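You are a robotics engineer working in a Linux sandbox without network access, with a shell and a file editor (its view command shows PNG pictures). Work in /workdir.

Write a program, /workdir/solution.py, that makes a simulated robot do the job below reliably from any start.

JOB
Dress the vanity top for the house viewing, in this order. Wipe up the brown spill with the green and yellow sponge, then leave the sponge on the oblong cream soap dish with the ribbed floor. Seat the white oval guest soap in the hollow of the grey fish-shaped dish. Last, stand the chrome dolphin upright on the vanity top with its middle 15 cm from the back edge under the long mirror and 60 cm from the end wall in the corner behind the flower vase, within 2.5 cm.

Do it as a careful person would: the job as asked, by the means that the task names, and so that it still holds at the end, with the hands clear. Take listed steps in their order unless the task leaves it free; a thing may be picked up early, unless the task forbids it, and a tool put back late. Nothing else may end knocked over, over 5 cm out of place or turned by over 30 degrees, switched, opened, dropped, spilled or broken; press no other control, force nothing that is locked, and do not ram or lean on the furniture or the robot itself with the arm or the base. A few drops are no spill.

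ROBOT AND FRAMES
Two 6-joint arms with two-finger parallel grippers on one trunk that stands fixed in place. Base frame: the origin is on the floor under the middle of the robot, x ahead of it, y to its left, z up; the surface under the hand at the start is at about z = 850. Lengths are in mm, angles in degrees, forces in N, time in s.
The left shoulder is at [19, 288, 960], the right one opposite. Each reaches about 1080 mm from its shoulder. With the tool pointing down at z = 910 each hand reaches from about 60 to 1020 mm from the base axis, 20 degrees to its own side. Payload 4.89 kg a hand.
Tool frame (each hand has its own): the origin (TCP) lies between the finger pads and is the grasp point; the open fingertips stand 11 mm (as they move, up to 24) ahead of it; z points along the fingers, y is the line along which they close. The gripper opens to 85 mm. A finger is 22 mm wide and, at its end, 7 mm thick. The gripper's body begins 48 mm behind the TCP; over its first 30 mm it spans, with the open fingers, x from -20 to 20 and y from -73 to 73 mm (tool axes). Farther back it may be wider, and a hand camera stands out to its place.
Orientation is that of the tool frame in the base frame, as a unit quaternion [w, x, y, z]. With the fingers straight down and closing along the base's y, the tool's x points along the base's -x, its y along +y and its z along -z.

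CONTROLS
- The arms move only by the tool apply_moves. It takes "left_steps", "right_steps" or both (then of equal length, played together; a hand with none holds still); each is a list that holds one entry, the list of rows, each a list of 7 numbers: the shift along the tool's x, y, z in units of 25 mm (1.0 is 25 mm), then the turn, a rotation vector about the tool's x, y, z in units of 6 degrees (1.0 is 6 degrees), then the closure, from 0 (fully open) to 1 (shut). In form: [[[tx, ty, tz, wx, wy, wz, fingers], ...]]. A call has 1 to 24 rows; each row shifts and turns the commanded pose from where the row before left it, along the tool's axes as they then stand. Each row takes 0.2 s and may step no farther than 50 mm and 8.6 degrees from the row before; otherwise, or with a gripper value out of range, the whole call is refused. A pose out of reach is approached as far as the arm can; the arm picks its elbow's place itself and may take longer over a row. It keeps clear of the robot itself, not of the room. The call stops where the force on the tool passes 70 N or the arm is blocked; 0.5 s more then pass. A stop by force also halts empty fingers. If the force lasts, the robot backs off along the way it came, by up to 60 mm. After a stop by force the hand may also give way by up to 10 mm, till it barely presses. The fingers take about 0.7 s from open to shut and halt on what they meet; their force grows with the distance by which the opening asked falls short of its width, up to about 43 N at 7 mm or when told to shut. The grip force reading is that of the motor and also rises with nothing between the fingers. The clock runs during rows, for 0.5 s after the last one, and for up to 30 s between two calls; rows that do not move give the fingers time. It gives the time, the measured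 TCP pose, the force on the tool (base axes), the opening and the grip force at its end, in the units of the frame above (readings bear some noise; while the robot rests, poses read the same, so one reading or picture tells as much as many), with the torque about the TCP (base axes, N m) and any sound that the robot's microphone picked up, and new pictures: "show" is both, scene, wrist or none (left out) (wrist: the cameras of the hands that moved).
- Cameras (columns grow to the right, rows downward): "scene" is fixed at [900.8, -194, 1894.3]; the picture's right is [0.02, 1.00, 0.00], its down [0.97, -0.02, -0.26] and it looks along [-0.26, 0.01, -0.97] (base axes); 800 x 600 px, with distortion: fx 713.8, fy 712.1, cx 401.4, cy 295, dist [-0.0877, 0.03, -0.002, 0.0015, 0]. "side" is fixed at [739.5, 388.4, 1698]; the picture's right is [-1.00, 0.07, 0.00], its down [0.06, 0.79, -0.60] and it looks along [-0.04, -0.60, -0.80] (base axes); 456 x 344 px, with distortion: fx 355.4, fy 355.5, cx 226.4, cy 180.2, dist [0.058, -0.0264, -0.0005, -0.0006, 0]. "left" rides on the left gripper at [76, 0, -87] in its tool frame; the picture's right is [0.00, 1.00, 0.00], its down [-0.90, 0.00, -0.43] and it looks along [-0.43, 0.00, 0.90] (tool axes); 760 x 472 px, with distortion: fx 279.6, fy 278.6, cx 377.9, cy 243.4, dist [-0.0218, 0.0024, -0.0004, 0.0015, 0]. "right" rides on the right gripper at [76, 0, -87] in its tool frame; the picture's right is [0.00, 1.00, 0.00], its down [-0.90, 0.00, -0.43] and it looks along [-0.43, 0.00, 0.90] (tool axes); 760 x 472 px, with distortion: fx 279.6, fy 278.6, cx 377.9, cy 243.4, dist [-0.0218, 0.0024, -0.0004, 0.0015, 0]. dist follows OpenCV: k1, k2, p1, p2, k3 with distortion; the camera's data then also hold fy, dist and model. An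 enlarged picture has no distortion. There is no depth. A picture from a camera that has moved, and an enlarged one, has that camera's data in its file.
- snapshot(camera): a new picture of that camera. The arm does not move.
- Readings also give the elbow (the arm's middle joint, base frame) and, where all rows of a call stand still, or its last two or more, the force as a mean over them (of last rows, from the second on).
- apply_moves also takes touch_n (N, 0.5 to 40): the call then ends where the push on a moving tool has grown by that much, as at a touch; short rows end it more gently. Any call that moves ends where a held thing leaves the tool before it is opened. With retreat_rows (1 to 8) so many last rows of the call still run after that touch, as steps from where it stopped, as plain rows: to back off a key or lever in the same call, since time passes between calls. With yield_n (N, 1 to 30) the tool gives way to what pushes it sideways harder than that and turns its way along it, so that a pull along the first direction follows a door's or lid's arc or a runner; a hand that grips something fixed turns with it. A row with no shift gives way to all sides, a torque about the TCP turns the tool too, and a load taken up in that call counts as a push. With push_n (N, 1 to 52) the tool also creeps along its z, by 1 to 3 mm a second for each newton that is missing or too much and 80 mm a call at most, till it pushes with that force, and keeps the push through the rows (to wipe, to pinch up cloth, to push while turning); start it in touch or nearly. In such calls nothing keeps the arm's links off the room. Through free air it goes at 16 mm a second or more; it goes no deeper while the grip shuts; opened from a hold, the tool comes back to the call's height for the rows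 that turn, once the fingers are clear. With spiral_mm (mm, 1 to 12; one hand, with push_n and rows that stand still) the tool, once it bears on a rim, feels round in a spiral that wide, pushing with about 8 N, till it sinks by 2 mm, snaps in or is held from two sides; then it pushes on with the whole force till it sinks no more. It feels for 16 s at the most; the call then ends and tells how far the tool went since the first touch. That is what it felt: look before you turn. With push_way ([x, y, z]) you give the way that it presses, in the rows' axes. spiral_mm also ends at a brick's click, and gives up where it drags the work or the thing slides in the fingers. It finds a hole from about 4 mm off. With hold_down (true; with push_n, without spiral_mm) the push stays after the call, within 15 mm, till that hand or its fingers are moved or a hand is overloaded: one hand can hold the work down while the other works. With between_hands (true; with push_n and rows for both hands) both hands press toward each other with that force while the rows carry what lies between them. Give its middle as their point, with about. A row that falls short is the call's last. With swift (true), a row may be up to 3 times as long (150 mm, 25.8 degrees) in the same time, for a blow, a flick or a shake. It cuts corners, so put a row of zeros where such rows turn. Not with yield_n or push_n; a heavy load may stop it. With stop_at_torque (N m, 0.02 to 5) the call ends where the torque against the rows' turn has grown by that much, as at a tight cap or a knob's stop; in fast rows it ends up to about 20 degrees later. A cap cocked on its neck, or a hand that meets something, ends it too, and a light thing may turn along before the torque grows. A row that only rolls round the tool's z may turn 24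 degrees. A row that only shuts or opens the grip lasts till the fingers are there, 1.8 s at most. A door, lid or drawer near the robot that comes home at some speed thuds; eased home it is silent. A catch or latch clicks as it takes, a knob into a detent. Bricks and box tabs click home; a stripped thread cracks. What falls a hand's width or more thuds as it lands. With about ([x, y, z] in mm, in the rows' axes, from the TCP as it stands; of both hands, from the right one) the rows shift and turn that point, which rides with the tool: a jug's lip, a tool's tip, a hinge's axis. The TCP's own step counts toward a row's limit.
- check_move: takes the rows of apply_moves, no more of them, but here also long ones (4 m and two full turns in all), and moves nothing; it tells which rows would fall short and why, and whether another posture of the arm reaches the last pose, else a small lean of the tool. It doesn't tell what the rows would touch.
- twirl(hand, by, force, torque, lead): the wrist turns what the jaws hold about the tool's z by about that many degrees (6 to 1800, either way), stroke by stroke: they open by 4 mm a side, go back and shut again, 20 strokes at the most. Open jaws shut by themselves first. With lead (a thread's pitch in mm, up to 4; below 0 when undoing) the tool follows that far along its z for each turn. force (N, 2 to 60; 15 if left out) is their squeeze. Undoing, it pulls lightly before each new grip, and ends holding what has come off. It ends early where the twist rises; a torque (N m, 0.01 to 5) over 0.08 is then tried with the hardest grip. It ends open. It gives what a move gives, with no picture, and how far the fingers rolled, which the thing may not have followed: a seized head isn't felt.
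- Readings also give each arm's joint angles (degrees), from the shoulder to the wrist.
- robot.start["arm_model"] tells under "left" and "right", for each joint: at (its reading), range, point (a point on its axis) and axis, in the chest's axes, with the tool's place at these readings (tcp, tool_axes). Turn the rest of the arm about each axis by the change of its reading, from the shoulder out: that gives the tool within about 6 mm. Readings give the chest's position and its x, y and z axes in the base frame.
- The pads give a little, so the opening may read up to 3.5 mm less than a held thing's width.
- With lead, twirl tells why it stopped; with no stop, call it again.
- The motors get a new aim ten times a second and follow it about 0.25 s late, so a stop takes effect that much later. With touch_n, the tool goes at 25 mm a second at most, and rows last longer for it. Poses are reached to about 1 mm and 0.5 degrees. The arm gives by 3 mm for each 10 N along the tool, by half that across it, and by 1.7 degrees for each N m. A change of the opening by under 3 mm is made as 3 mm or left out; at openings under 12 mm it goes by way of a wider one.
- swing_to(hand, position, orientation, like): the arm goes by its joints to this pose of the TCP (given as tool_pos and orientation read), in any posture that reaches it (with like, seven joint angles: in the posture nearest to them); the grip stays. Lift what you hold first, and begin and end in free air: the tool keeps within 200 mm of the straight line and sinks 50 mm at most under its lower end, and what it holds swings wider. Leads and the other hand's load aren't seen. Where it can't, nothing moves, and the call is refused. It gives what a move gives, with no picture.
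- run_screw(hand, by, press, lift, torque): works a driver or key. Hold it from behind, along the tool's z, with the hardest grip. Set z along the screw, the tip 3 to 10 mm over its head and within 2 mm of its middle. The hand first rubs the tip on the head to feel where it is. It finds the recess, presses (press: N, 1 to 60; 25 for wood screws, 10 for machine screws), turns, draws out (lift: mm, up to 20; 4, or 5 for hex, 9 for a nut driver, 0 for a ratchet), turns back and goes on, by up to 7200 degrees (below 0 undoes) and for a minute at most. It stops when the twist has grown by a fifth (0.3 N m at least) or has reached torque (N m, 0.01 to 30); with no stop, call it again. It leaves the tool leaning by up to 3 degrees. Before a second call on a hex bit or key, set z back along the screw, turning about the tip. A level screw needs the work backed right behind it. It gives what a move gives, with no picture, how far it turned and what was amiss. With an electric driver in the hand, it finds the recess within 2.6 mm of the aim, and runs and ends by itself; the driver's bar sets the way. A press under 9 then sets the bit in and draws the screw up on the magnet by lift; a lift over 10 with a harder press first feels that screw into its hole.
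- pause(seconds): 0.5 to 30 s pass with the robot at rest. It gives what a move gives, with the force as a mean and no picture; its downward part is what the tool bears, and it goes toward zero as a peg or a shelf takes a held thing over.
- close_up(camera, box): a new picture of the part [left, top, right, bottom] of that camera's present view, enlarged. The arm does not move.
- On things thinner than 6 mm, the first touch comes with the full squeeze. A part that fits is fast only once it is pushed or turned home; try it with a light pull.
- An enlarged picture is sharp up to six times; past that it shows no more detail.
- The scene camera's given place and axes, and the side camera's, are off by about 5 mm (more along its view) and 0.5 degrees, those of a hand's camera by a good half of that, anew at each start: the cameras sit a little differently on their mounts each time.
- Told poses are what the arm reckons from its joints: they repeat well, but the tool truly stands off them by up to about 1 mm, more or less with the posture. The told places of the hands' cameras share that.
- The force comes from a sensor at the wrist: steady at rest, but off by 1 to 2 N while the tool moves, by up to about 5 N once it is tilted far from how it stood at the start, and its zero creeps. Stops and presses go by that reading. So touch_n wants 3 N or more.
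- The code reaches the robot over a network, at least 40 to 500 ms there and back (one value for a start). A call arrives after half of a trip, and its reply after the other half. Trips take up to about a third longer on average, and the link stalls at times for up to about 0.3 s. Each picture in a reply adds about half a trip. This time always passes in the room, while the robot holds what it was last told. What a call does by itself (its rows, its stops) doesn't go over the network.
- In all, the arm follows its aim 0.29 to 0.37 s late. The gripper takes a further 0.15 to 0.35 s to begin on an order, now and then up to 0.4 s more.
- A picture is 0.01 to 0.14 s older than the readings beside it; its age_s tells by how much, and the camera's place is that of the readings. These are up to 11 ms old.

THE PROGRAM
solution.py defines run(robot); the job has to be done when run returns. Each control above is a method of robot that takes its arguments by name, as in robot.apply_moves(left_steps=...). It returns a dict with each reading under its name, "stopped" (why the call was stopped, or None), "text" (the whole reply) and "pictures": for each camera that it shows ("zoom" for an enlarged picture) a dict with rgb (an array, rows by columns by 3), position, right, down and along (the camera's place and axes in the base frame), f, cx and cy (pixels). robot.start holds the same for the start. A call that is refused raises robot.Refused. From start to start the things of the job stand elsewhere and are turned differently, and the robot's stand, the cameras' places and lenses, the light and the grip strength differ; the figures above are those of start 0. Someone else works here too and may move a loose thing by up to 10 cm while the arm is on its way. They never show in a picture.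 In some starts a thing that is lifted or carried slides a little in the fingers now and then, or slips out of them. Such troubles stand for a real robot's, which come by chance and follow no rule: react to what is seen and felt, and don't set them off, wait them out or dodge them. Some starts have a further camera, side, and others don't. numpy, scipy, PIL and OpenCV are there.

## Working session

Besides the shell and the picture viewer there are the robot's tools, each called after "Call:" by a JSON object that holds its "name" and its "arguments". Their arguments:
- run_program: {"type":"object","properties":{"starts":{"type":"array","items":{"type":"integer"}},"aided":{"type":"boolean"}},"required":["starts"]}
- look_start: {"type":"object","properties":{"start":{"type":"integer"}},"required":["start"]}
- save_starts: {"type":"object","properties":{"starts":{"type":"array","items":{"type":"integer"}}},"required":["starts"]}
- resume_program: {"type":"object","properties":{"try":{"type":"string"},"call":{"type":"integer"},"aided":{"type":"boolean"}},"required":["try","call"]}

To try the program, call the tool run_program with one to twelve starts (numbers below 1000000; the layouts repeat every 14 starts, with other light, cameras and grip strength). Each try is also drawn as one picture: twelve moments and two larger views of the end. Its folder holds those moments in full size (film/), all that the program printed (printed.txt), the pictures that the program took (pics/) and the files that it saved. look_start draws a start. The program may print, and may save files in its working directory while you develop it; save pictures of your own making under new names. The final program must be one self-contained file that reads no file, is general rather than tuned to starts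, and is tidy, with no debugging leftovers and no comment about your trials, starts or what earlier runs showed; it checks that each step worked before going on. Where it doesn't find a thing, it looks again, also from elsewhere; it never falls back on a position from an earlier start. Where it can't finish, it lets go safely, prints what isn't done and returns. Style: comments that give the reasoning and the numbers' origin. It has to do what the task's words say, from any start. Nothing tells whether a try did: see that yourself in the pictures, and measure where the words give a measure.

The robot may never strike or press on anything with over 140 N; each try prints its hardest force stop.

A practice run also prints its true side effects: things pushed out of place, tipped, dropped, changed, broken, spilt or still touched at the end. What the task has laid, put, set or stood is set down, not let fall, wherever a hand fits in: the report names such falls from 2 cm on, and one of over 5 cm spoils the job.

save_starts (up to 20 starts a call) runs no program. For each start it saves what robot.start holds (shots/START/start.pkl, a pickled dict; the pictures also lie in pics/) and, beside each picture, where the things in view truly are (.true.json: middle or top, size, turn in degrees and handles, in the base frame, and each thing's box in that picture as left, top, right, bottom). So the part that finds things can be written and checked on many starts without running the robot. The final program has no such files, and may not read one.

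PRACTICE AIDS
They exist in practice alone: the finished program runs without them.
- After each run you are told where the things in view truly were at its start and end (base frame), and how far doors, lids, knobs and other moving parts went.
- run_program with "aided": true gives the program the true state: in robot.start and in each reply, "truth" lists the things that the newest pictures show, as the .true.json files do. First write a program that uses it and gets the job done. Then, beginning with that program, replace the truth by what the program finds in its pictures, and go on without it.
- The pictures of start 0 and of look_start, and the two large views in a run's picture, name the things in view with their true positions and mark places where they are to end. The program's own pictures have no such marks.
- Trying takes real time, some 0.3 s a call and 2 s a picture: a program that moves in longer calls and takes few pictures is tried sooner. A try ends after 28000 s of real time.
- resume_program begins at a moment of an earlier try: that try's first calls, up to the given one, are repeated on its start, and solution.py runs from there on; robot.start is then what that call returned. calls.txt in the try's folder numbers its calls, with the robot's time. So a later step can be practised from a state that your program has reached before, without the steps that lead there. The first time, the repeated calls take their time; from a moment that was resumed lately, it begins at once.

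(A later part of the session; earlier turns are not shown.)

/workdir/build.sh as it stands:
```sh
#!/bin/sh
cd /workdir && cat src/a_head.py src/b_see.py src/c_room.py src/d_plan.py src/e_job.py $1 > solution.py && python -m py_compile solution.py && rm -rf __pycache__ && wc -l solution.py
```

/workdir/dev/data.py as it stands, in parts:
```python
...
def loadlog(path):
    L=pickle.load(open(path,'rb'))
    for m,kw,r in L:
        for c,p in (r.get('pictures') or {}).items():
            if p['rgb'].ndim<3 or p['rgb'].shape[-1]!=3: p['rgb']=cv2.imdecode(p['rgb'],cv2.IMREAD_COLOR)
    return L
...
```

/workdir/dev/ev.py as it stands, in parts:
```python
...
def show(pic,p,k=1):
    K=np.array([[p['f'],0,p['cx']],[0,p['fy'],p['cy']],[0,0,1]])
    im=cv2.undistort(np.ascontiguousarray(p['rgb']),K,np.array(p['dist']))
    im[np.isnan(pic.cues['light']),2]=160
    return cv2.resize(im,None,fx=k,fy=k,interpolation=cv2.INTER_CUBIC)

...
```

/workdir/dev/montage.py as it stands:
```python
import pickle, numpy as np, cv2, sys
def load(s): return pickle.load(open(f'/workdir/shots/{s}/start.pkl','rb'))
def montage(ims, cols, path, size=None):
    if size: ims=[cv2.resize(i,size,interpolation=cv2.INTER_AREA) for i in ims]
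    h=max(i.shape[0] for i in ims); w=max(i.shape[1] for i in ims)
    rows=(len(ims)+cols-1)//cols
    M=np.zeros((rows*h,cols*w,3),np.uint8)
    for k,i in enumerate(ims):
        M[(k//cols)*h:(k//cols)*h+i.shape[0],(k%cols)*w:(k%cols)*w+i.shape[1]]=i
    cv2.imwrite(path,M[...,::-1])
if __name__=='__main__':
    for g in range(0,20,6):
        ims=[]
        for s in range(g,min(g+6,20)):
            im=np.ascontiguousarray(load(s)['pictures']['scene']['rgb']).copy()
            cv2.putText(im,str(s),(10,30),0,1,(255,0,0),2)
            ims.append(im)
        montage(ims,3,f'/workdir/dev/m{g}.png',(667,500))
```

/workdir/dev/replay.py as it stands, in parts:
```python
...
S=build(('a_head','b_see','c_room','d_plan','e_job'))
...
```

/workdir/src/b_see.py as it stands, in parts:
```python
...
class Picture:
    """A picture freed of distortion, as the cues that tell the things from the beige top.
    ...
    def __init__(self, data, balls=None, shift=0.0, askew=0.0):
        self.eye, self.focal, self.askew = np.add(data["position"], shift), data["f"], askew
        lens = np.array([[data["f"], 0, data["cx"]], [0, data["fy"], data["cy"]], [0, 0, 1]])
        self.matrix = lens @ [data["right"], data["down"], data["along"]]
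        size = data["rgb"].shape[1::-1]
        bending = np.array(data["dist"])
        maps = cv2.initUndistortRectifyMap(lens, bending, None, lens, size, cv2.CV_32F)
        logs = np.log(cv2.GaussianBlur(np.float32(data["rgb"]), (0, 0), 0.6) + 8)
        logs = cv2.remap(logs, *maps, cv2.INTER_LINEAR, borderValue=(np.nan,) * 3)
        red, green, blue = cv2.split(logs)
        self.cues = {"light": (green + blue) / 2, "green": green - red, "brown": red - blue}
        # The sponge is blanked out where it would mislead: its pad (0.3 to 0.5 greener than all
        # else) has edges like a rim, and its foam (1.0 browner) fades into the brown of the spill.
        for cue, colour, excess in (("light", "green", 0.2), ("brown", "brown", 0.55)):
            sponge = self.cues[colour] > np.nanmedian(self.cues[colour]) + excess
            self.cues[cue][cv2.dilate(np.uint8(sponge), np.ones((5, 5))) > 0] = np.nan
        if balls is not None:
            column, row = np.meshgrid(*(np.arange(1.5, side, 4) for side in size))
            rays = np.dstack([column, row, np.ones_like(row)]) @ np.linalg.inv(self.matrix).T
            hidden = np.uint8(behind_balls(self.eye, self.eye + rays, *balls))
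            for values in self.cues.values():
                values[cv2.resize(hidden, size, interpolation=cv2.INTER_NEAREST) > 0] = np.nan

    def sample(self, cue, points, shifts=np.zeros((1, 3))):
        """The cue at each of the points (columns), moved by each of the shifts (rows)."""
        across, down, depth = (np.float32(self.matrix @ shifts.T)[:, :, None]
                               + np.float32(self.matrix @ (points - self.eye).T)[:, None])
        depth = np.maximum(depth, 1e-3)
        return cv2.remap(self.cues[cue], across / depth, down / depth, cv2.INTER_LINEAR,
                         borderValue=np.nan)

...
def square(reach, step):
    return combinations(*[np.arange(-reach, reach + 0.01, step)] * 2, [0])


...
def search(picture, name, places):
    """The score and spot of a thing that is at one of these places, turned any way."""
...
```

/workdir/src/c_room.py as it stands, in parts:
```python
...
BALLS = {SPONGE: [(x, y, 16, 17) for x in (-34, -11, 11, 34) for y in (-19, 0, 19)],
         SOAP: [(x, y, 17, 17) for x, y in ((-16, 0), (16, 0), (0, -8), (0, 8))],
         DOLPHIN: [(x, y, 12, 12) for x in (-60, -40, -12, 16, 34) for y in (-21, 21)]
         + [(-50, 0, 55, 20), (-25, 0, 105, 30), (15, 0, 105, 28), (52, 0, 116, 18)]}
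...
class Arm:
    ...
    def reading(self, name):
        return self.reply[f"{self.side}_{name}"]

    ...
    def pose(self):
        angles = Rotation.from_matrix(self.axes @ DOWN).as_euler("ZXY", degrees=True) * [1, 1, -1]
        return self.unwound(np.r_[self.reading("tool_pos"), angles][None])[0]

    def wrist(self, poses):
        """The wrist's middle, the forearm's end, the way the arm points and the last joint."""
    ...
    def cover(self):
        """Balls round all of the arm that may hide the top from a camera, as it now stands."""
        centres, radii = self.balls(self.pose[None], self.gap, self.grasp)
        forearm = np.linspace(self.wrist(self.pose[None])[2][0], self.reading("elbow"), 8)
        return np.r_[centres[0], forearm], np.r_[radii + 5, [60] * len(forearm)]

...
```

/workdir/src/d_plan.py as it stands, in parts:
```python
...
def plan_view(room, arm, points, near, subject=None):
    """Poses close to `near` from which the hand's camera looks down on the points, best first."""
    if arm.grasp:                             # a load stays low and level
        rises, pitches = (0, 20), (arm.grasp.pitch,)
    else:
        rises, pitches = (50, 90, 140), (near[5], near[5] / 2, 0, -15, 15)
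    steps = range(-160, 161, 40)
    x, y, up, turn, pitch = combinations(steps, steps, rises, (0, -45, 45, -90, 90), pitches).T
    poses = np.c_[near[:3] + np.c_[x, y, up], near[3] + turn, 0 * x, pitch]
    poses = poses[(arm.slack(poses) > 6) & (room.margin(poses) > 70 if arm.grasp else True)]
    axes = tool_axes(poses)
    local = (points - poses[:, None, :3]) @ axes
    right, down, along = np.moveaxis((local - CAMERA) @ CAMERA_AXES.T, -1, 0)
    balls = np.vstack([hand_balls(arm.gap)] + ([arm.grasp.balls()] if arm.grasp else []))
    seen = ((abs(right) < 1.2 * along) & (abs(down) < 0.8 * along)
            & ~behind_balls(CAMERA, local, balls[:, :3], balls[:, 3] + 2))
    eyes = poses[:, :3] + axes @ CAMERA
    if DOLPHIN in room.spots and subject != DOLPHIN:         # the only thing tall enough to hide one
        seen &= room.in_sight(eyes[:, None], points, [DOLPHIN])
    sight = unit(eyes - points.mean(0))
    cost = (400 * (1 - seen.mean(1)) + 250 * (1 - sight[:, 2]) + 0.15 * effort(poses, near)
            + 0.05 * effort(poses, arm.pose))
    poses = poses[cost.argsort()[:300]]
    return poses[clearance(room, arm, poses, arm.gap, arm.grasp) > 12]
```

```bash
cd /workdir/dev && cat > t1.py <<'EOF'
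from replay import *
L=loadlog('../runs/007_start21/log.pkl'); p=L[29][2]['pictures']['left']
l=np.log(cv2.GaussianBlur(np.float32(p['rgb']),(0,0),.6)+8); b=l[...,0]-l[...,2]
print(np.median(b),np.round(b[170:190,390],2))
items=pickle.load(open('items.pkl','rb')); ims=[]
for tag,xy in(('006_start4:21',(-27,128)),('006_start11:24',(-190,30)),('006_start7:20',(-122,76))):
    _,c,p,balls,T,held,v=[x for x in items if x[0]==tag][0]; P=S.Picture(p,balls)
    h=P.matrix@(np.r_[v[:2]+xy,850]-P.eye); u=h[:2]/h[2]; im=show(P,p); print(u)
    ims.append(cv2.resize(cv2.getRectSubPix(im,(120,120),tuple(map(float,u))),None,fx=3,fy=3))
from montage import montage
montage(ims,3,'a.png')
EOF
python t1.py
```

```text
0.11880183 [0.12 0.12 0.12 0.12 0.12 0.15 0.24 0.38 0.51 0.61 0.66 0.68 0.69 0.7
 0.69 0.71 0.71 0.69 0.69 0.69]
[363.89455081 178.29853864]
[ 41.36001492 456.24816837]
[78.88161129 98.28453982]
```

View /workdir/dev/a.png

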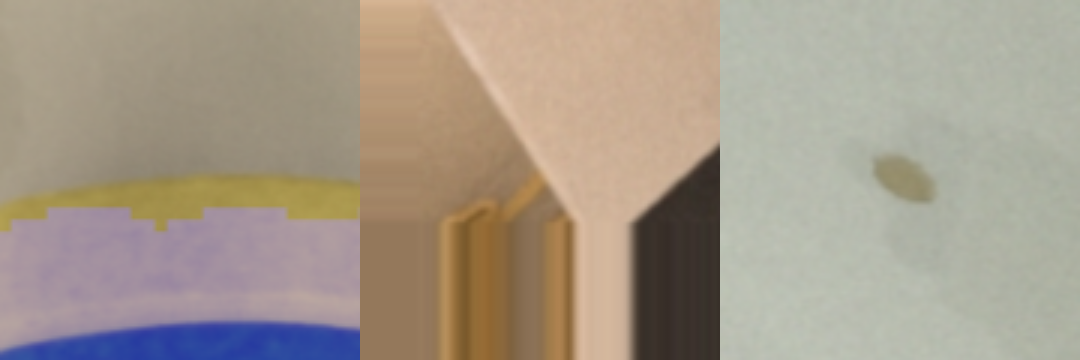

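```bash
cd /workdir && python - <<'EOF'
p='src/b_see.py'; s=open(p).read()
a=s.index('        # The sponge is blanked out'); b=s.index('        if balls is not None:\n            column')
s=s[:a]+'''        # The sponge is blanked out where it would mislead. Its pad (0.3 to 0.5 greener than all
        # else) has edges like a rim; its foam (0.6 yellower, the spill 0.2) would pass for spill.
        for cue, colour, excess in (("light", green - red, 0.2), ("brown", green - blue, 0.4)):
            sponge = np.uint8(colour > np.nanmedian(colour) + excess)
            self.cues[cue][cv2.dilate(sponge, np.ones((5, 5))) > 0] = np.nan
'''+s[b:]
open(p,'w').write(s)
p='src/c_room.py'; s=open(p).read()
s=s.replace('''        forearm = np.linspace(self.wrist(self.pose[None])[2][0], self.reading("elbow"), 8)
''','''        if self.grasp:                        # a load may sit a little otherwise than it was taken
            radii[-len(BALLS[self.grasp.name]):] += 3
        forearm = np.linspace(self.wrist(self.pose[None])[2][0], self.reading("elbow"), 8)
''')
open(p,'w').write(s)
p='src/d_plan.py'; s=open(p).read()
s=s.replace("balls[:, 3] + 2))","balls[:, 3] + 6))")
open(p,'w').write(s)
EOF
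cd dev && cat > t1.py <<'EOF'
from ev import *
items=pickle.load(open('items.pkl','rb')); a=[];b=[]
for tag,c,p,balls,T,held,v in items:
    i=int(tag.split(':')[1]) if ':' in tag else 0
    l=np.log(cv2.GaussianBlur(np.float32(p['rgb']),(0,0),.6)+8); y=l[...,1]-l[...,2]; y-=np.median(y)
    if held==S.SPONGE: b.append(np.percentile(y[185:260,330:440],85))
    elif i<12 and c!='side':
        P=S.Picture(p,balls); K=np.array([[p['f'],0,p['cx']],[0,p['fy'],p['cy']],[0,0,1]])
        pts=np.r_[v[:2]+(-82,78),850]+S.square(10,5); br=P.sample('brown',pts)[0]
        P.cues['y']=cv2.undistort(y,K,np.array(p['dist'])); 
        if np.isfinite(P.sample('green',pts)).all(): a.append(P.sample('y',pts).max())
print(np.percentile(a,[0,50,90,100]),np.percentile(b,[0,10,50,100]))
EOF
python t1.py; python replay.py; cd ..; ./build.sh src/z_dev.py
```

```text
[0.22550674 0.24666737 0.26705635 0.28561074] [0.21577434 0.24284258 0.29407315 0.51938808]
29 0 []
35 0 []
1221 solution.py
```

```bash
cd /workdir && sed -i 's/(0.6 yellower, the spill 0.2) would pass for spill/(0.6 yellower, the spill 0.25) passes for spill/' src/b_see.py && ./build.sh src/z_dev.py && cat > dev/summ.py <<'EOF'
import sys,glob,re
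for d in sorted(glob.glob(f'/workdir/runs/{sys.argv[1]}_start*'),key=lambda x:int(x.split('start')[-1])):
    try: L=open(d+'/debug.txt').read().splitlines()
    except FileNotFoundError: print(d,'no debug'); continue
    out=[]
    for l in L:
        if 'MISS' in l or 'MISHAP' in l or 'Traceback' in l or 'Error' in l or ('STOP' in l and 'changed by' not in l): out.append(l[:130])
        elif ' loc ' in l:
            m=re.search(r'map e(\d+),(-?\d+),(-?\d+) d([\d.]+|inf)',l)
            if m and int(m[1])>float(m[4])+1: out.append('ERR '+l[:130])
    rem=[l.split()[2] for l in L if ' remains ' in l]; td=[re.search(r'([+-][\d.]+) gap',l)[1] for l in L if 'touch_down' in l and 'MISHAP' not in l]
    last=[l.split()[-1] for l in L if 'reach_for' in l and 'MISHAP' not in l]
    print(d.split('/')[-1],'remains',*rem,'| touch',*td,'| last',*last,'|',L[-1])
    for o in out: print('     ',o)
EOF
```

```text
1221 solution.py
```

Call:
{"name": "run_program", "arguments": {"starts": [22,23,24,25,26,27,28,29,30,31,32,33], "aided": true}}

```text
start 22: the program ran to its end; ended at 163 s after 73 calls; force stops 0; side effects: none; picture: runs/008_start22/film.png
truly, at the start (base frame, mm): sponge middle [890.0, -87.0, 866.0]; soap dish middle [778.0, 67.0, 862.0], turned 179.0 degrees; guest soap middle [682.0, -422.0, 867.0], turned 101.0 degrees; spa dish top [839.0, -264.0, 854.0], turned -90.0 degrees; chrome dolphin middle [773.0, -520.0, 918.0], turned -180.0 degrees; vanity top top [830.0, -200.0, 850.0], turned -180.0 degrees
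truly, at the end (base frame, mm): sponge middle [779.0, 67.0, 880.0]; soap dish middle [778.0, 67.0, 862.0], turned 179.0 degrees; guest soap middle [840.0, -264.0, 871.0], turned 88.0 degrees; spa dish top [839.0, -264.0, 854.0], turned -91.0 degrees; chrome dolphin middle [927.0, -450.0, 918.0], turned -179.0 degrees; vanity top top [830.0, -200.0, 850.0], turned -180.0 degrees
truly, parts that move: window basin hot tap turns from 0 (shut) to 90 (open) degrees: 0 at the start, 0 to 0 on the way, 0 at the end; left power point switch turns from -10 (shut) to 10 (open) degrees: -10 at the start, -10 to -10 on the way, -10 at the end; vanity top drawer slides from 0 (shut) to 293 (open) mm: 0 at the start, 0 to 0 on the way, 0 at the end; side basin cold tap turns from 0 (shut) to 90 (open) degrees: 0 at the start, 0 to 0 on the way, 0 at the end
The spill is wiped up, and sponge, soap and dolphin are in their places.

start 23: the program ran to its end; ended at 218 s after 99 calls; force stops 0; side effects: none; picture: runs/008_start23/film.png
truly, at the start (base frame, mm): sponge middle [693.0, 25.0, 866.0]; soap dish middle [891.0, 139.0, 862.0], turned 81.0 degrees; guest soap middle [793.0, -271.0, 867.0], turned -67.0 degrees; spa dish top [944.0, -123.0, 854.0], turned 8.0 degrees; chrome dolphin middle [771.0, -515.0, 918.0], turned 180.0 degrees; vanity top top [830.0, -200.0, 850.0], turned 180.0 degrees
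truly, at the end (base frame, mm): sponge middle [891.0, 139.0, 880.0]; soap dish middle [891.0, 139.0, 862.0], turned 81.0 degrees; guest soap middle [942.0, -121.0, 871.0], turned -177.0 degrees; spa dish top [943.0, -122.0, 854.0], turned 8.0 degrees; chrome dolphin middle [927.0, -445.0, 918.0], turned 177.0 degrees; vanity top top [830.0, -200.0, 850.0], turned 180.0 degrees
truly, parts that move: window basin hot tap turns from 0 (shut) to 90 (open) degrees: 0 at the start, 0 to 0 on the way, 0 at the end; left power point switch turns from -10 (shut) to 10 (open) degrees: -10 at the start, -10 to -10 on the way, -10 at the end; vanity top drawer slides from 0 (shut) to 293 (open) mm: 0 at the start, 0 to 0 on the way, 0 at the end; side basin cold tap turns from 0 (shut) to 90 (open) degrees: 0 at the start, 0 to 0 on the way, 0 at the end
Looking again, because the dolphin slipped out of the fingers.
The spill is wiped up, and sponge, soap and dolphin are in their places.

start 24: the program ran to its end; ended at 237 s after 97 calls; force stops 0; side effects: none; picture: runs/008_start24/film.png
truly, at the start (base frame, mm): sponge middle [700.0, 0.0, 866.0]; soap dish middle [876.0, 112.0, 862.0], turned -130.0 degrees; guest soap middle [773.0, -467.0, 867.0], turned -107.0 degrees; spa dish top [872.0, -128.0, 854.0], turned -113.0 degrees; chrome dolphin middle [787.0, -368.0, 918.0], turned -180.0 degrees; vanity top top [780.0, -200.0, 850.0], turned -180.0 degrees
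truly, at the end (base frame, mm): sponge middle [876.0, 111.0, 880.0]; soap dish middle [876.0, 112.0, 862.0], turned -130.0 degrees; guest soap middle [870.0, -126.0, 871.0], turned -113.0 degrees; spa dish top [871.0, -127.0, 854.0], turned -112.0 degrees; chrome dolphin middle [878.0, -445.0, 918.0], turned 179.0 degrees; vanity top top [780.0, -200.0, 850.0], turned -180.0 degrees
truly, parts that move: window basin hot tap turns from 0 (shut) to 90 (open) degrees: 0 at the start, 0 to 0 on the way, 0 at the end; left power point switch turns from -10 (shut) to 10 (open) degrees: -10 at the start, -10 to -10 on the way, -10 at the end; right power point switch turns from -10 (shut) to 10 (open) degrees: -10 at the start, -10 to -10 on the way, -10 at the end; vanity top drawer slides from 0 (shut) to 293 (open) mm: 0 at the start, 0 to 0 on the way, 0 at the end; side basin cold tap turns from 0 (shut) to 90 (open) degrees: 0 at the start, 0 to 0 on the way, 0 at the end
Looking again, because the dolphin came down on something.
The spill is wiped up, and sponge, soap and dolphin are in their places.

start 25: the program ran to its end; ended at 168 s after 73 calls; force stops 0; side effects: none; picture: runs/008_start25/film.png
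truly, at the start (base frame, mm): sponge middle [637.0, 58.0, 866.0]; soap dish middle [831.0, 97.0, 862.0], turned 98.0 degrees; guest soap middle [785.0, -187.0, 867.0], turned 33.0 degrees; spa dish top [908.0, -190.0, 854.0], turned 90.0 degrees; chrome dolphin middle [710.0, -488.0, 918.0], turned -180.0 degrees; vanity top top [730.0, -200.0, 850.0], turned -180.0 degrees
truly, at the end (base frame, mm): sponge middle [830.0, 97.0, 880.0]; soap dish middle [831.0, 97.0, 862.0], turned 98.0 degrees; guest soap middle [907.0, -189.0, 871.0], turned 88.0 degrees; spa dish top [908.0, -190.0, 854.0], turned 90.0 degrees; chrome dolphin middle [829.0, -449.0, 918.0], turned -179.0 degrees; vanity top top [730.0, -200.0, 850.0], turned -180.0 degrees
truly, parts that move: window basin hot tap turns from 0 (shut) to 90 (open) degrees: 0 at the start, 0 to 0 on the way, 0 at the end; vanity top drawer slides from 0 (shut) to 293 (open) mm: 0 at the start, 0 to 0 on the way, 0 at the end; side basin cold tap turns from 0 (shut) to 90 (open) degrees: 0 at the start, 0 to 0 on the way, 0 at the end
The spill is wiped up, and sponge, soap and dolphin are in their places.

start 26: the program ran to its end; ended at 167 s after 74 calls; force stops 0; side effects: none; picture: runs/008_start26/film.png
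truly, at the start (base frame, mm): sponge middle [641.0, 73.0, 866.0]; soap dish middle [909.0, 115.0, 862.0], turned -160.0 degrees; guest soap middle [789.0, -460.0, 867.0], turned -44.0 degrees; spa dish top [899.0, -183.0, 854.0], turned -125.0 degrees; chrome dolphin middle [807.0, -377.0, 918.0], turned 180.0 degrees; vanity top top [780.0, -200.0, 850.0], turned 180.0 degrees
truly, at the end (base frame, mm): sponge middle [908.0, 114.0, 880.0]; soap dish middle [909.0, 115.0, 862.0], turned -160.0 degrees; guest soap middle [897.0, -183.0, 871.0], turned -122.0 degrees; spa dish top [899.0, -183.0, 854.0], turned -125.0 degrees; chrome dolphin middle [878.0, -445.0, 918.0], turned -180.0 degrees; vanity top top [780.0, -200.0, 850.0], turned 180.0 degrees
truly, parts that move: window basin hot tap turns from 0 (shut) to 90 (open) degrees: 0 at the start, 0 to 0 on the way, 0 at the end; vanity top drawer slides from 0 (shut) to 293 (open) mm: 0 at the start, 0 to 0 on the way, 0 at the end; side basin cold tap turns from 0 (shut) to 90 (open) degrees: 0 at the start, 0 to 0 on the way, 0 at the end
The spill is wiped up, and sponge, soap and dolphin are in their places.

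start 27: the program ran to its end; ended at 171 s after 74 calls; force stops 0; side effects: none; picture: runs/008_start27/film.png
truly, at the start (base frame, mm): sponge middle [576.0, 92.0, 866.0]; soap dish middle [868.0, -59.0, 862.0], turned 77.0 degrees; guest soap middle [849.0, -438.0, 867.0], turned -157.0 degrees; spa dish top [822.0, -272.0, 854.0], turned 90.0 degrees; chrome dolphin middle [681.0, -395.0, 918.0], turned 180.0 degrees; vanity top top [730.0, -200.0, 850.0], turned 180.0 degrees; wooden vase middle [815.0, -865.0, 1089.0], turned 180.0 degrees
truly, at the end (base frame, mm): sponge middle [869.0, -59.0, 880.0]; soap dish middle [868.0, -59.0, 862.0], turned 77.0 degrees; guest soap middle [827.0, -269.0, 871.0], turned -82.0 degrees; spa dish top [824.0, -272.0, 854.0], turned 90.0 degrees; chrome dolphin middle [824.0, -448.0, 918.0], turned -180.0 degrees; vanity top top [730.0, -200.0, 850.0], turned 180.0 degrees
truly, parts that move: window basin hot tap turns from 0 (shut) to 90 (open) degrees: 0 at the start, 0 to 0 on the way, 0 at the end; vanity top drawer slides from 0 (shut) to 293 (open) mm: 0 at the start, 0 to 0 on the way, 0 at the end; side basin cold tap turns from 0 (shut) to 90 (open) degrees: 0 at the start, 0 to 0 on the way, 0 at the end
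The spill is wiped up, and sponge, soap and dolphin are in their places.

start 28: the program ran to its end; ended at 212 s after 97 calls; force stops 0; side effects: none; picture: runs/008_start28/film.png
truly, at the start (base frame, mm): sponge middle [675.0, 30.0, 866.0]; soap dish middle [858.0, 34.0, 862.0], turned -28.0 degrees; guest soap middle [777.0, -244.0, 867.0], turned 88.0 degrees; spa dish top [901.0, -243.0, 854.0], turned 117.0 degrees; chrome dolphin middle [723.0, -455.0, 918.0], turned -180.0 degrees; vanity top top [780.0, -200.0, 850.0], turned -180.0 degrees
truly, at the end (base frame, mm): sponge middle [859.0, 33.0, 880.0]; soap dish middle [858.0, 34.0, 862.0], turned -28.0 degrees; guest soap middle [900.0, -241.0, 871.0], turned 132.0 degrees; spa dish top [901.0, -243.0, 854.0], turned 118.0 degrees; chrome dolphin middle [878.0, -447.0, 918.0], turned -180.0 degrees; vanity top top [780.0, -200.0, 850.0], turned -180.0 degrees
truly, parts that move: window basin hot tap turns from 0 (shut) to 90 (open) degrees: 0 at the start, 0 to 0 on the way, 0 at the end; left power point switch turns from -10 (shut) to 10 (open) degrees: -10 at the start, -10 to -10 on the way, -10 at the end; right power point switch turns from -10 (shut) to 10 (open) degrees: -10 at the start, -10 to -10 on the way, -10 at the end; vanity top drawer slides from 0 (shut) to 293 (open) mm: 0 at the start, 0 to 0 on the way, 0 at the end
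Looking again, because the guest soap slipped out of the fingers.
The spill is wiped up, and sponge, soap and dolphin are in their places.

start 29: the program ran to its end; ended at 163 s after 74 calls; force stops 0; side effects: none; picture: runs/008_start29/film.png
truly, at the start (base frame, mm): sponge middle [706.0, -10.0, 866.0]; soap dish middle [936.0, 0.0, 862.0], turned 32.0 degrees; guest soap middle [680.0, -546.0, 867.0], turned 56.0 degrees; spa dish top [896.0, -191.0, 854.0], turned 176.0 degrees; chrome dolphin middle [810.0, -450.0, 918.0], turned -180.0 degrees; vanity top top [780.0, -250.0, 850.0], turned -180.0 degrees
truly, at the end (base frame, mm): sponge middle [937.0, 0.0, 880.0]; soap dish middle [936.0, 0.0, 862.0], turned 32.0 degrees; guest soap middle [896.0, -187.0, 871.0], turned -9.0 degrees; spa dish top [896.0, -189.0, 854.0], turned 177.0 degrees; chrome dolphin middle [876.0, -495.0, 918.0], turned -180.0 degrees; vanity top top [780.0, -250.0, 850.0], turned -180.0 degrees
truly, parts that move: window basin hot tap turns from 0 (shut) to 90 (open) degrees: 0 at the start, 0 to 0 on the way, 0 at the end; left power point switch turns from -10 (shut) to 10 (open) degrees: -10 at the start, -10 to -10 on the way, -10 at the end; right power point switch turns from -10 (shut) to 10 (open) degrees: -10 at the start, -10 to -10 on the way, -10 at the end; vanity top drawer slides from 0 (shut) to 293 (open) mm: 0 at the start, 0 to 0 on the way, 0 at the end; side basin cold tap turns from 0 (shut) to 90 (open) degrees: 0 at the start, 0 to 0 on the way, 0 at the end
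The spill is wiped up, and sponge, soap and dolphin are in their places.

start 30: the program ran to its end; ended at 166 s after 80 calls; force stops 0; side effects: none; picture: runs/008_start30/film.png
truly, at the start (base frame, mm): sponge middle [586.0, 56.0, 866.0]; soap dish middle [756.0, 96.0, 862.0], turned -19.0 degrees; guest soap middle [831.0, -307.0, 867.0], turned 53.0 degrees; spa dish top [817.0, -95.0, 854.0], turned -49.0 degrees; chrome dolphin middle [624.0, -444.0, 918.0], turned -180.0 degrees; vanity top top [730.0, -200.0, 850.0], turned -180.0 degrees; fish soap dish middle [824.0, -103.0, 865.0], turned -49.0 degrees
truly, at the end (base frame, mm): sponge middle [756.0, 96.0, 881.0]; soap dish middle [756.0, 96.0, 862.0], turned -19.0 degrees; guest soap middle [819.0, -91.0, 871.0], turned 130.0 degrees; spa dish top [818.0, -94.0, 854.0], turned -49.0 degrees; chrome dolphin middle [829.0, -447.0, 918.0], turned -180.0 degrees; vanity top top [730.0, -200.0, 850.0], turned -180.0 degrees
truly, parts that move: window basin hot tap turns from 0 (shut) to 90 (open) degrees: 0 at the start, 0 to 0 on the way, 0 at the end; vanity top drawer slides from 0 (shut) to 293 (open) mm: 0 at the start, 0 to 0 on the way, 0 at the end; side basin cold tap turns from 0 (shut) to 90 (open) degrees: 0 at the start, 0 to 0 on the way, 0 at the end
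The spill is wiped up, and sponge, soap and dolphin are in their places.

start 31: the program ran to its end; ended at 153 s after 73 calls; force stops 0; side effects: none; picture: runs/008_start31/film.png
truly, at the start (base frame, mm): sponge middle [764.0, -19.0, 866.0]; soap dish middle [906.0, 18.0, 862.0], turned -66.0 degrees; guest soap middle [721.0, -380.0, 867.0], turned -79.0 degrees; spa dish top [897.0, -339.0, 854.0], turned 73.0 degrees; chrome dolphin middle [616.0, -507.0, 918.0], turned -180.0 degrees; vanity top top [730.0, -250.0, 850.0], turned -180.0 degrees
truly, at the end (base frame, mm): sponge middle [906.0, 16.0, 880.0]; soap dish middle [906.0, 18.0, 862.0], turned -66.0 degrees; guest soap middle [892.0, -338.0, 871.0], turned -107.0 degrees; spa dish top [891.0, -339.0, 854.0], turned 69.0 degrees; chrome dolphin middle [825.0, -493.0, 918.0], turned -178.0 degrees; vanity top top [730.0, -250.0, 850.0], turned -180.0 degrees
truly, parts that move: window basin hot tap turns from 0 (shut) to 90 (open) degrees: 0 at the start, 0 to 0 on the way, 0 at the end; vanity top drawer slides from 0 (shut) to 293 (open) mm: 0 at the start, 0 to 0 on the way, 0 at the end; side basin cold tap turns from 0 (shut) to 90 (open) degrees: 0 at the start, 0 to 0 on the way, 0 at the end
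The spill is wiped up, and sponge, soap and dolphin are in their places.

start 32: the program ran to its end; ended at 356 s after 134 calls; force stops 0; side effects: none; picture: runs/008_start32/film.png
truly, at the start (base frame, mm): sponge middle [749.0, 134.0, 866.0]; soap dish middle [947.0, 15.0, 862.0], turned -128.0 degrees; guest soap middle [730.0, -213.0, 867.0], turned 91.0 degrees; spa dish top [900.0, -150.0, 854.0], turned -17.0 degrees; chrome dolphin middle [816.0, -352.0, 918.0], turned 180.0 degrees; vanity top top [830.0, -200.0, 850.0], turned 180.0 degrees
truly, at the end (base frame, mm): sponge middle [948.0, 15.0, 880.0]; soap dish middle [947.0, 15.0, 862.0], turned -128.0 degrees; guest soap middle [896.0, -151.0, 871.0], turned 167.0 degrees; spa dish top [900.0, -151.0, 854.0], turned -16.0 degrees; chrome dolphin middle [928.0, -446.0, 918.0], turned 178.0 degrees; vanity top top [830.0, -200.0, 850.0], turned 180.0 degrees
truly, parts that move: window basin hot tap turns from 0 (shut) to 90 (open) degrees: 0 at the start, 0 to 0 on the way, 0 at the end; left power point switch turns from -10 (shut) to 10 (open) degrees: -10 at the start, -10 to -10 on the way, -10 at the end; vanity top drawer slides from 0 (shut) to 293 (open) mm: 0 at the start, 0 to 0 on the way, 0 at the end; side basin cold tap turns from 0 (shut) to 90 (open) degrees: 0 at the start, 0 to 0 on the way, 0 at the end
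Looking again, because the guest soap slipped out of the fingers.
Looking again, because the dolphin came down on something.
Looking again, because the dolphin slipped out of the fingers.
The spill is wiped up, and sponge, soap and dolphin are in their places.

start 33: the program ran to its end; ended at 175 s after 74 calls; force stops 0; side effects: none; picture: runs/008_start33/film.png
truly, at the start (base frame, mm): sponge middle [716.0, 49.0, 866.0]; soap dish middle [936.0, 6.0, 862.0], turned 10.0 degrees; guest soap middle [668.0, -249.0, 867.0], turned -77.0 degrees; spa dish top [942.0, -185.0, 854.0], turned 117.0 degrees; chrome dolphin middle [818.0, -436.0, 918.0], turned 180.0 degrees; vanity top top [830.0, -200.0, 850.0], turned 180.0 degrees
truly, at the end (base frame, mm): sponge middle [936.0, 6.0, 880.0]; soap dish middle [936.0, 6.0, 862.0], turned 10.0 degrees; guest soap middle [939.0, -186.0, 871.0], turned 117.0 degrees; spa dish top [940.0, -187.0, 854.0], turned 116.0 degrees; chrome dolphin middle [926.0, -448.0, 918.0], turned 178.0 degrees; vanity top top [830.0, -200.0, 850.0], turned 180.0 degrees
truly, parts that move: window basin hot tap turns from 0 (shut) to 90 (open) degrees: 0 at the start, 0 to 0 on the way, 0 at the end; left power point switch turns from -10 (shut) to 10 (open) degrees: -10 at the start, -10 to -10 on the way, -10 at the end; vanity top drawer slides from 0 (shut) to 293 (open) mm: 0 at the start, 0 to 0 on the way, 0 at the end; side basin cold tap turns from 0 (shut) to 90 (open) degrees: 0 at the start, 0 to 0 on the way, 0 at the end
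The spill is wiped up, and sponge, soap and dolphin are in their places.
```

```bash
cd /workdir && python dev/summ.py 008 && for s in 23 24 28 32; do echo == $s; grep -v " loc " runs/008_start$s/debug.txt | awk '$1>48' | cut -c1-120; done
```

```text
008_start22 remains 0 | touch +5.1 +2.8 -0.6 +1.5 | last 0.85 0.91 0.81 | 73 cpu 38
008_start23 remains 0 | touch +7.0 +4.9 +0.2 +1.9 | last 0.88 0.65 0.81 0.86 | 99 cpu 61
      65 loc right fish dish MISS t 0.53 e2,0,-5 | map e1,0,2 d4.1
      72 STOP stopped in row 14 (right hand): the held thing left the tool; the comm
      72 MISHAP in put the dolphin slipped out of the fingers
      85 loc right fish dish MISS t 0.55 e2,0,-5 | map e1,0,2 d4.1
008_start24 remains 0 | touch +5.4 +3.4 +0.1 +20.2 +20.4 +2.1 | last 0.89 0.79 0.84 0.86 | 97 cpu 64
      68 MISHAP in put the dolphin came down on something
008_start25 remains 0 | touch +5.7 +3.6 +0.3 +1.9 | last 0.89 0.77 0.81 | 73 cpu 37
008_start26 remains 0 | touch +5.3 +3.2 +0.3 +1.5 | last 0.86 0.57 0.86 | 74 cpu 40
      9 loc right fish dish MISS t 0.49 e4,0,7 | map e7,0,0 d22.1
      9 loc right fish dish MISS t 0.55 e5,0,4 | map e7,0,0 d22.1
008_start27 remains 0 | touch +6.0 +4.0 +0.0 +2.7 | last 0.86 0.77 0.81 | 74 cpu 42
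      ERR 9 loc right guest soap ok t 0.88 e10,0,7 | map e10,0,7 d8.5
      ERR 15 loc scene guest soap ok t 0.93 e2,0,0 | map e10,0,7 d8.5
      ERR 23 loc scene guest soap ok t 0.95 e3,0,0 | map e10,0,7 d8.5
      ERR 39 loc scene guest soap ok t 0.94 e3,0,1 | map e10,0,7 d8.5
008_start28 remains 0 | touch +5.5 +3.4 +0.2 +2.0 | last 0.84 0.76 0.81 0.85 | 97 cpu 62
      46 MISHAP in pick the guest soap slipped out of the fingers
008_start29 remains 0 | touch +5.4 +3.9 -0.9 +1.3 | last 0.79 0.83 0.84 | 74 cpu 40
      9 loc right fish dish MISS t 0.48 e8,0,-8 | map e11,0,-1 d18.9
      9 loc right fish dish MISS t 0.54 e6,0,2 | map e11,0,-1 d18.9
008_start30 remains 0 | touch +7.1 +4.5 +0.5 +1.7 | last 0.88 0.75 0.76 | 80 cpu 39
008_start31 remains 0 | touch +4.9 +1.9 -0.7 +0.9 | last 0.91 0.93 0.80 | 73 cpu 40
008_start32 remains 0 | touch +5.5 +3.7 +0.4 +18.7 +18.6 +1.6 | last 0.90 0.80 0.79 0.80 0.81 0.78 | 134 cpu 109
      9 loc right fish dish MISS t 0.57 e2,0,-2 | map e2,0,-4 d10.5
      48 MISHAP in pick the guest soap slipped out of the fingers
      87 MISHAP in put the dolphin came down on something
      107 MISHAP in pick the dolphin slipped out of the fingers
008_start33 remains 0 | touch +6.7 +3.6 +1.0 +1.4 | last 0.81 0.66 0.84 | 74 cpu 42
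      9 loc right fish dish MISS t 0.52 e6,0,-2 | map e7,0,0 d20.8
== 23
49 reach_for guest soap right yaw 0 pitch 10 pt [-2, 0, 29] last 0.65
52 [truth] guest soap [849, -201, 850, -62] -> [849, -200, 892, -63]
53 pick gap 46.0 force 43.8
54 [truth] guest soap [849, -200, 892, -63] -> [860, -40, 912, -128]
56 [truth] guest soap [860, -40, 912, -128] -> [942, -123, 892, -176]
57 STOP stopped in row 5 (right hand): the force on the tool changed by as muc
57 [truth] guest soap [942, -123, 892, -176] -> [942, -122, 854, -176]
57 touch_down guest soap +0.2 gap 46.0 force 44.3 pose [942, -122, 883, 8, 0, 10]
67 reach_for dolphin right yaw 180 pitch 0 pt [0, 0, 112] last 0.81
70 [truth] dolphin [771, -516, 850, 178] -> [770, -514, 867, 178]
71 pick gap 36.0 force 45.1
72 STOP stopped in row 14 (right hand): the held thing left the tool; the comm
72 [truth] dolphin [770, -514, 867, 178] -> [894, -449, 850, 178]
72 MISHAP in put the dolphin slipped out of the fingers
82 survey walls 0.5 1072 1052 spill [750, -125]
87 reach_for dolphin right yaw 180 pitch 0 pt [0, 0, 112] last 0.86
90 [truth] dolphin [893, -450, 850, 177] -> [893, -450, 866, 177]
91 pick gap 36.0 force 44.0
92 [truth] dolphin [893, -450, 866, 177] -> [927, -444, 868, 177]
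93 STOP stopped in row 4 (right hand): the force on the tool changed by as muc
93 [truth] dolphin [927, -444, 868, 177] -> [927, -444, 850, 177]
93 touch_down dolphin +1.9 gap 36.0 force 44.1 pose [926, -444, 962, -3, 0, 0]
99 cpu 61
== 24
49 [truth] guest soap [754, -159, 1001, -69] -> [790, -129, 912, -67]
51 [truth] guest soap [790, -129, 912, -67] -> [871, -127, 892, -114]
52 STOP stopped in row 6 (right hand): the force on the tool changed by as muc
52 [truth] guest soap [871, -127, 892, -114] -> [871, -127, 854, -114]
52 touch_down guest soap +0.1 gap 45.9 force 24.0 pose [870, -127, 883, 68, 0, 0]
62 reach_for dolphin right yaw 180 pitch 0 pt [0, 0, 112] last 0.84
66 pick gap 34.4 force 19.7
67 [truth] dolphin [788, -370, 850, 179] -> [878, -446, 850, 178]
68 STOP stopped in row 2 (right hand): the force on the tool changed by as muc
68 touch_down dolphin +20.2 gap 34.4 force 23.2 pose [875, -446, 962, 0, 0, 0]
68 MISHAP in put the dolphin came down on something
69 [truth] dolphin [878, -446, 850, 178] -> [789, -370, 850, 179]
70 STOP stopped in row 2 (right hand): the force on the tool changed by as muc
70 touch_down dolphin +20.4 gap 34.1 force 23.3 pose [786, -370, 962, 0, 0, 0]
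80 survey walls -0.5 1029 1038 spill [699, -119]
85 reach_for dolphin right yaw 180 pitch 0 pt [0, 0, 112] last 0.86
88 [truth] dolphin [789, -367, 850, 179] -> [789, -367, 866, 179]
89 pick gap 36.0 force 23.7
90 [truth] dolphin [789, -367, 866, 179] -> [877, -445, 867, 179]
91 STOP stopped in row 4 (right hand): the force on the tool changed by as muc
91 [truth] dolphin [877, -445, 867, 179] -> [878, -445, 850, 179]
91 touch_down dolphin +2.1 gap 36.0 force 23.5 pose [875, -446, 962, -1, 0, 0]
97 cpu 64
== 28
56 survey walls 0.5 1022 1055 spill [700, -124]
60 [truth] guest soap [777, -244, 850, 88] -> [696, -237, 850, 89]
61 [truth] guest soap [696, -237, 850, 89] -> [680, -236, 850, 88]
67 reach_for guest soap right yaw 0 pitch 0 pt [0, 0, 29] last 0.81
70 [truth] guest soap [679, -236, 850, 89] -> [679, -236, 891, 89]
71 pick gap 46.0 force 21.8
72 [truth] guest soap [679, -236, 891, 89] -> [823, -322, 913, 168]
74 [truth] guest soap [823, -322, 913, 168] -> [899, -241, 891, 132]
75 STOP stopped in row 5 (right hand): the force on the tool changed by as muc
75 [truth] guest soap [899, -241, 891, 132] -> [900, -241, 854, 132]
75 touch_down guest soap +0.2 gap 44.5 force 18.3 pose [899, -240, 883, 117, 0, 0]
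85 reach_for dolphin right yaw 180 pitch 0 pt [0, 0, 112] last 0.85
88 [truth] dolphin [724, -458, 850, -180] -> [722, -457, 866, -180]
89 pick gap 36.0 force 22.1
90 [truth] dolphin [722, -456, 866, -180] -> [879, -447, 869, 180]
91 STOP stopped in row 4 (right hand): the force on the tool changed by as muc
91 [truth] dolphin [879, -447, 869, 180] -> [878, -447, 850, -180]
91 touch_down dolphin +2.0 gap 36.0 force 22.3 pose [876, -447, 962, 0, 0, 0]
97 cpu 62
== 32
49 [truth] guest soap [728, -214, 891, 92] -> [729, -214, 850, 94]
58 survey walls 0.0 1078 1046 spill [749, -121]
63 reach_for guest soap right yaw 0 pitch 0 pt [0, 0, 29] last 0.79
66 [truth] guest soap [727, -214, 850, 95] -> [727, -214, 891, 95]
67 pick gap 46.0 force 40.7
68 [truth] guest soap [727, -214, 891, 95] -> [819, -71, 911, 77]
70 [truth] guest soap [819, -71, 911, 77] -> [896, -152, 891, 166]
71 STOP stopped in row 5 (right hand): the force on the tool changed by as muc
71 [truth] guest soap [896, -152, 891, 166] -> [896, -151, 854, 166]
71 touch_down guest soap +0.4 gap 46.0 force 40.4 pose [898, -152, 883, 163, 0, 0]
81 reach_for dolphin right yaw 180 pitch 0 pt [0, 0, 112] last 0.80
85 pick gap 34.8 force 40.6
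86 [truth] dolphin [815, -354, 850, 179] -> [930, -445, 850, 179]
87 STOP stopped in row 2 (right hand): the force on the tool changed by as muc
87 touch_down dolphin +18.7 gap 34.8 force 40.9 pose [928, -446, 962, -1, 0, 0]
87 MISHAP in put the dolphin came down on something
88 [truth] dolphin [930, -445, 850, 179] -> [816, -353, 850, 179]
89 STOP stopped in row 2 (right hand): the force on the tool changed by as muc
89 touch_down dolphin +18.6 gap 34.8 force 40.4 pose [814, -354, 962, -1, 0, 0]
99 survey walls 0.0 1078 1046 spill [749, -121]
104 reach_for dolphin right yaw 180 pitch 0 pt [0, 0, 112] last 0.81
107 MISHAP in pick the dolphin slipped out of the fingers
117 survey walls 0.0 1078 1046 spill [749, -121]
122 reach_for dolphin right yaw 180 pitch 0 pt [0, 0, 112] last 0.78
125 [truth] dolphin [818, -355, 850, 178] -> [817, -356, 867, 178]
126 pick gap 36.0 force 40.5
127 [truth] dolphin [817, -356, 867, 178] -> [927, -446, 869, 178]
128 STOP stopped in row 4 (right hand): the force on the tool changed by as muc
128 [truth] dolphin [927, -446, 869, 178] -> [928, -446, 850, 178]
128 touch_down dolphin +1.6 gap 36.0 force 40.7 pose [928, -446, 962, -2, 0, 0]
134 cpu 109
```

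```bash
cd /workdir/dev && cat > heights.py <<'EOF'
import sys,glob,re
for d in sorted(glob.glob(f'/workdir/runs/{sys.argv[1]}_start*'),key=lambda x:int(x.split('start')[-1])):
    H={}
    for l in open(d+'/debug.txt'):
        m=re.search(r'\[truth\] (.*?) \[.*-> \[(-?\d+), (-?\d+), (\d+)',l)
        if m: H[m[1]]=max(H.get(m[1],0),int(m[4])-850)
    print(d.split('/')[-1],{k:v for k,v in H.items() if 'dish' not in k})
EOF
python heights.py 008; cat > t1.py <<'EOF'
import pickle,numpy as np
for s,rng in((24,(63,64,65,67,68)),(24,(87,88,90)),(32,(83,84,86)),(32,(106,107)),(23,(69,70,72)),(28,(45,46)),(32,(47,48,49))):
    L=pickle.load(open(f'../runs/008_start{s}/log.pkl','rb'))
    for i in rng:
        m,kw,r=L[i]
        if 'right_tool_pos' in r: print(s,i,np.round(r['right_tool_pos']),r['right_contact_force'],r['right_ft_torque'],r['right_finger_gap'],r['right_finger_force'],r.get('sound'),(r['stopped'] or '')[:40])
    print()
print(L[48][2].keys())
EOF
python t1.py
```

```text
008_start22 {'sponge': 51, 'guest soap': 62, 'dolphin': 19}
008_start23 {'sponge': 52, 'guest soap': 62, 'dolphin': 18}
008_start24 {'sponge': 51, 'guest soap': 151, 'dolphin': 17}
008_start25 {'sponge': 51, 'guest soap': 61, 'dolphin': 18}
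008_start26 {'sponge': 51, 'guest soap': 61, 'dolphin': 18}
008_start27 {'sponge': 51, 'guest soap': 62, 'dolphin': 17}
008_start28 {'sponge': 51, 'guest soap': 63, 'dolphin': 19}
008_start29 {'sponge': 51, 'guest soap': 63, 'dolphin': 19}
008_start30 {'sponge': 52, 'guest soap': 61, 'dolphin': 19}
008_start31 {'sponge': 52, 'guest soap': 67, 'dolphin': 19}
008_start32 {'sponge': 55, 'guest soap': 61, 'dolphin': 19}
008_start33 {'sponge': 50, 'guest soap': 62, 'dolphin': 19}
24 63 [ 786. -369.  962.] [-1.1, 0.4, 0.2] [-0.06, -0.15, 0.0] 77.5 0.1 None 
24 64 [ 786. -369.  964.] [0.3, 1.4, 4.1] [-0.17, 0.07, 0.0] 36.0 23.5 None 
24 65 [ 784. -370.  982.] [-0.6, 1.1, 1.4] [-0.1, -0.05, 0.03] 34.4 19.7 None 
24 67 [ 875. -445.  982.] [-1.2, 1.8, 4.4] [-0.06, 0.0, -0.02] 34.4 23.4 None 
24 68 [ 874. -445.  982.] [-0.2, 1.0, -0.4] [-0.09, -0.02, 0.02] 34.4 23.2 None stopped in row 2 (right hand): the force

24 87 [ 787. -368.  964.] [-1.3, 0.5, 4.0] [-0.07, 0.04, 0.01] 36.0 24.0 None 
24 88 [ 787. -367.  980.] [0.0, 0.1, -3.1] [-0.01, 0.03, 0.01] 36.0 23.7 None 
24 90 [ 876. -446.  981.] [-0.9, 0.7, -2.0] [-0.11, -0.09, 0.0] 36.0 23.8 None 

32 83 [ 814. -353.  964.] [0.0, 1.6, 6.0] [0.04, 0.13, 0.0] 36.0 40.8 None 
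32 84 [ 814. -354.  981.] [0.2, -0.2, 4.9] [-0.09, 0.12, -0.03] 34.8 40.6 None 
32 86 [ 928. -445.  981.] [-1.7, 0.0, 3.4] [0.01, -0.02, -0.02] 34.8 41.2 None 

32 106 [ 815. -354.  964.] [2.4, 0.3, 3.3] [-0.17, 0.22, 0.01] 36.0 41.2 None 
32 107 [ 816. -354.  982.] [0.0, -0.9, 0.7] [0.02, -0.02, 0.0] 36.4 0.6 None 

23 69 [ 771. -515.  964.] [0.4, -0.6, 2.9] [0.02, 0.07, 0.02] 36.0 44.9 None 
23 70 [ 770. -514.  980.] [-0.1, 0.2, -3.0] [-0.02, 0.01, -0.01] 36.0 45.1 None 
23 72 [ 915. -449.  988.] [0.8, 1.0, 0.0] [-0.07, 0.03, -0.01] 4.8 42.8 None stopped in row 14 (right hand): the held

28 45 [ 777. -244.  879.] [-0.4, 0.1, 0.9] [0.0, -0.04, 0.01] 46.0 21.7 None 
28 46 [ 777. -244.  921.] [-0.5, 0.3, -0.3] [-0.05, -0.05, -0.02] 46.0 1.7 None 

32 47 [ 729. -214.  879.] [-0.5, -0.4, 1.8] [0.02, -0.05, 0.0] 46.0 40.6 None 
32 48 [ 728. -215.  921.] [-0.1, -0.2, 0.0] [-0.01, 0.0, -0.02] 46.0 0.3 None 
32 49 [ 728. -214.  921.] [-0.3, -0.5, 0.5] [0.05, -0.01, 0.0] 54.8 0.0 None 

dict_keys(['stopped', 'text', 'clock', 'left_tool_pos', 'left_orientation', 'left_contact_force', 'left_ft_torque', 'left_finger_gap', 'left_finger_force', 'left_joint angles', 'left_elbow', 'right_tool_pos', 'right_orientation', 'right_contact_force', 'right_ft_torque', 'right_finger_gap', 'right_finger_force', 'right_joint angles', 'right_elbow', "right joints allow a turn about the tool's z of", 'chest position', 'chest axes', 'truth', 'pictures'])
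```

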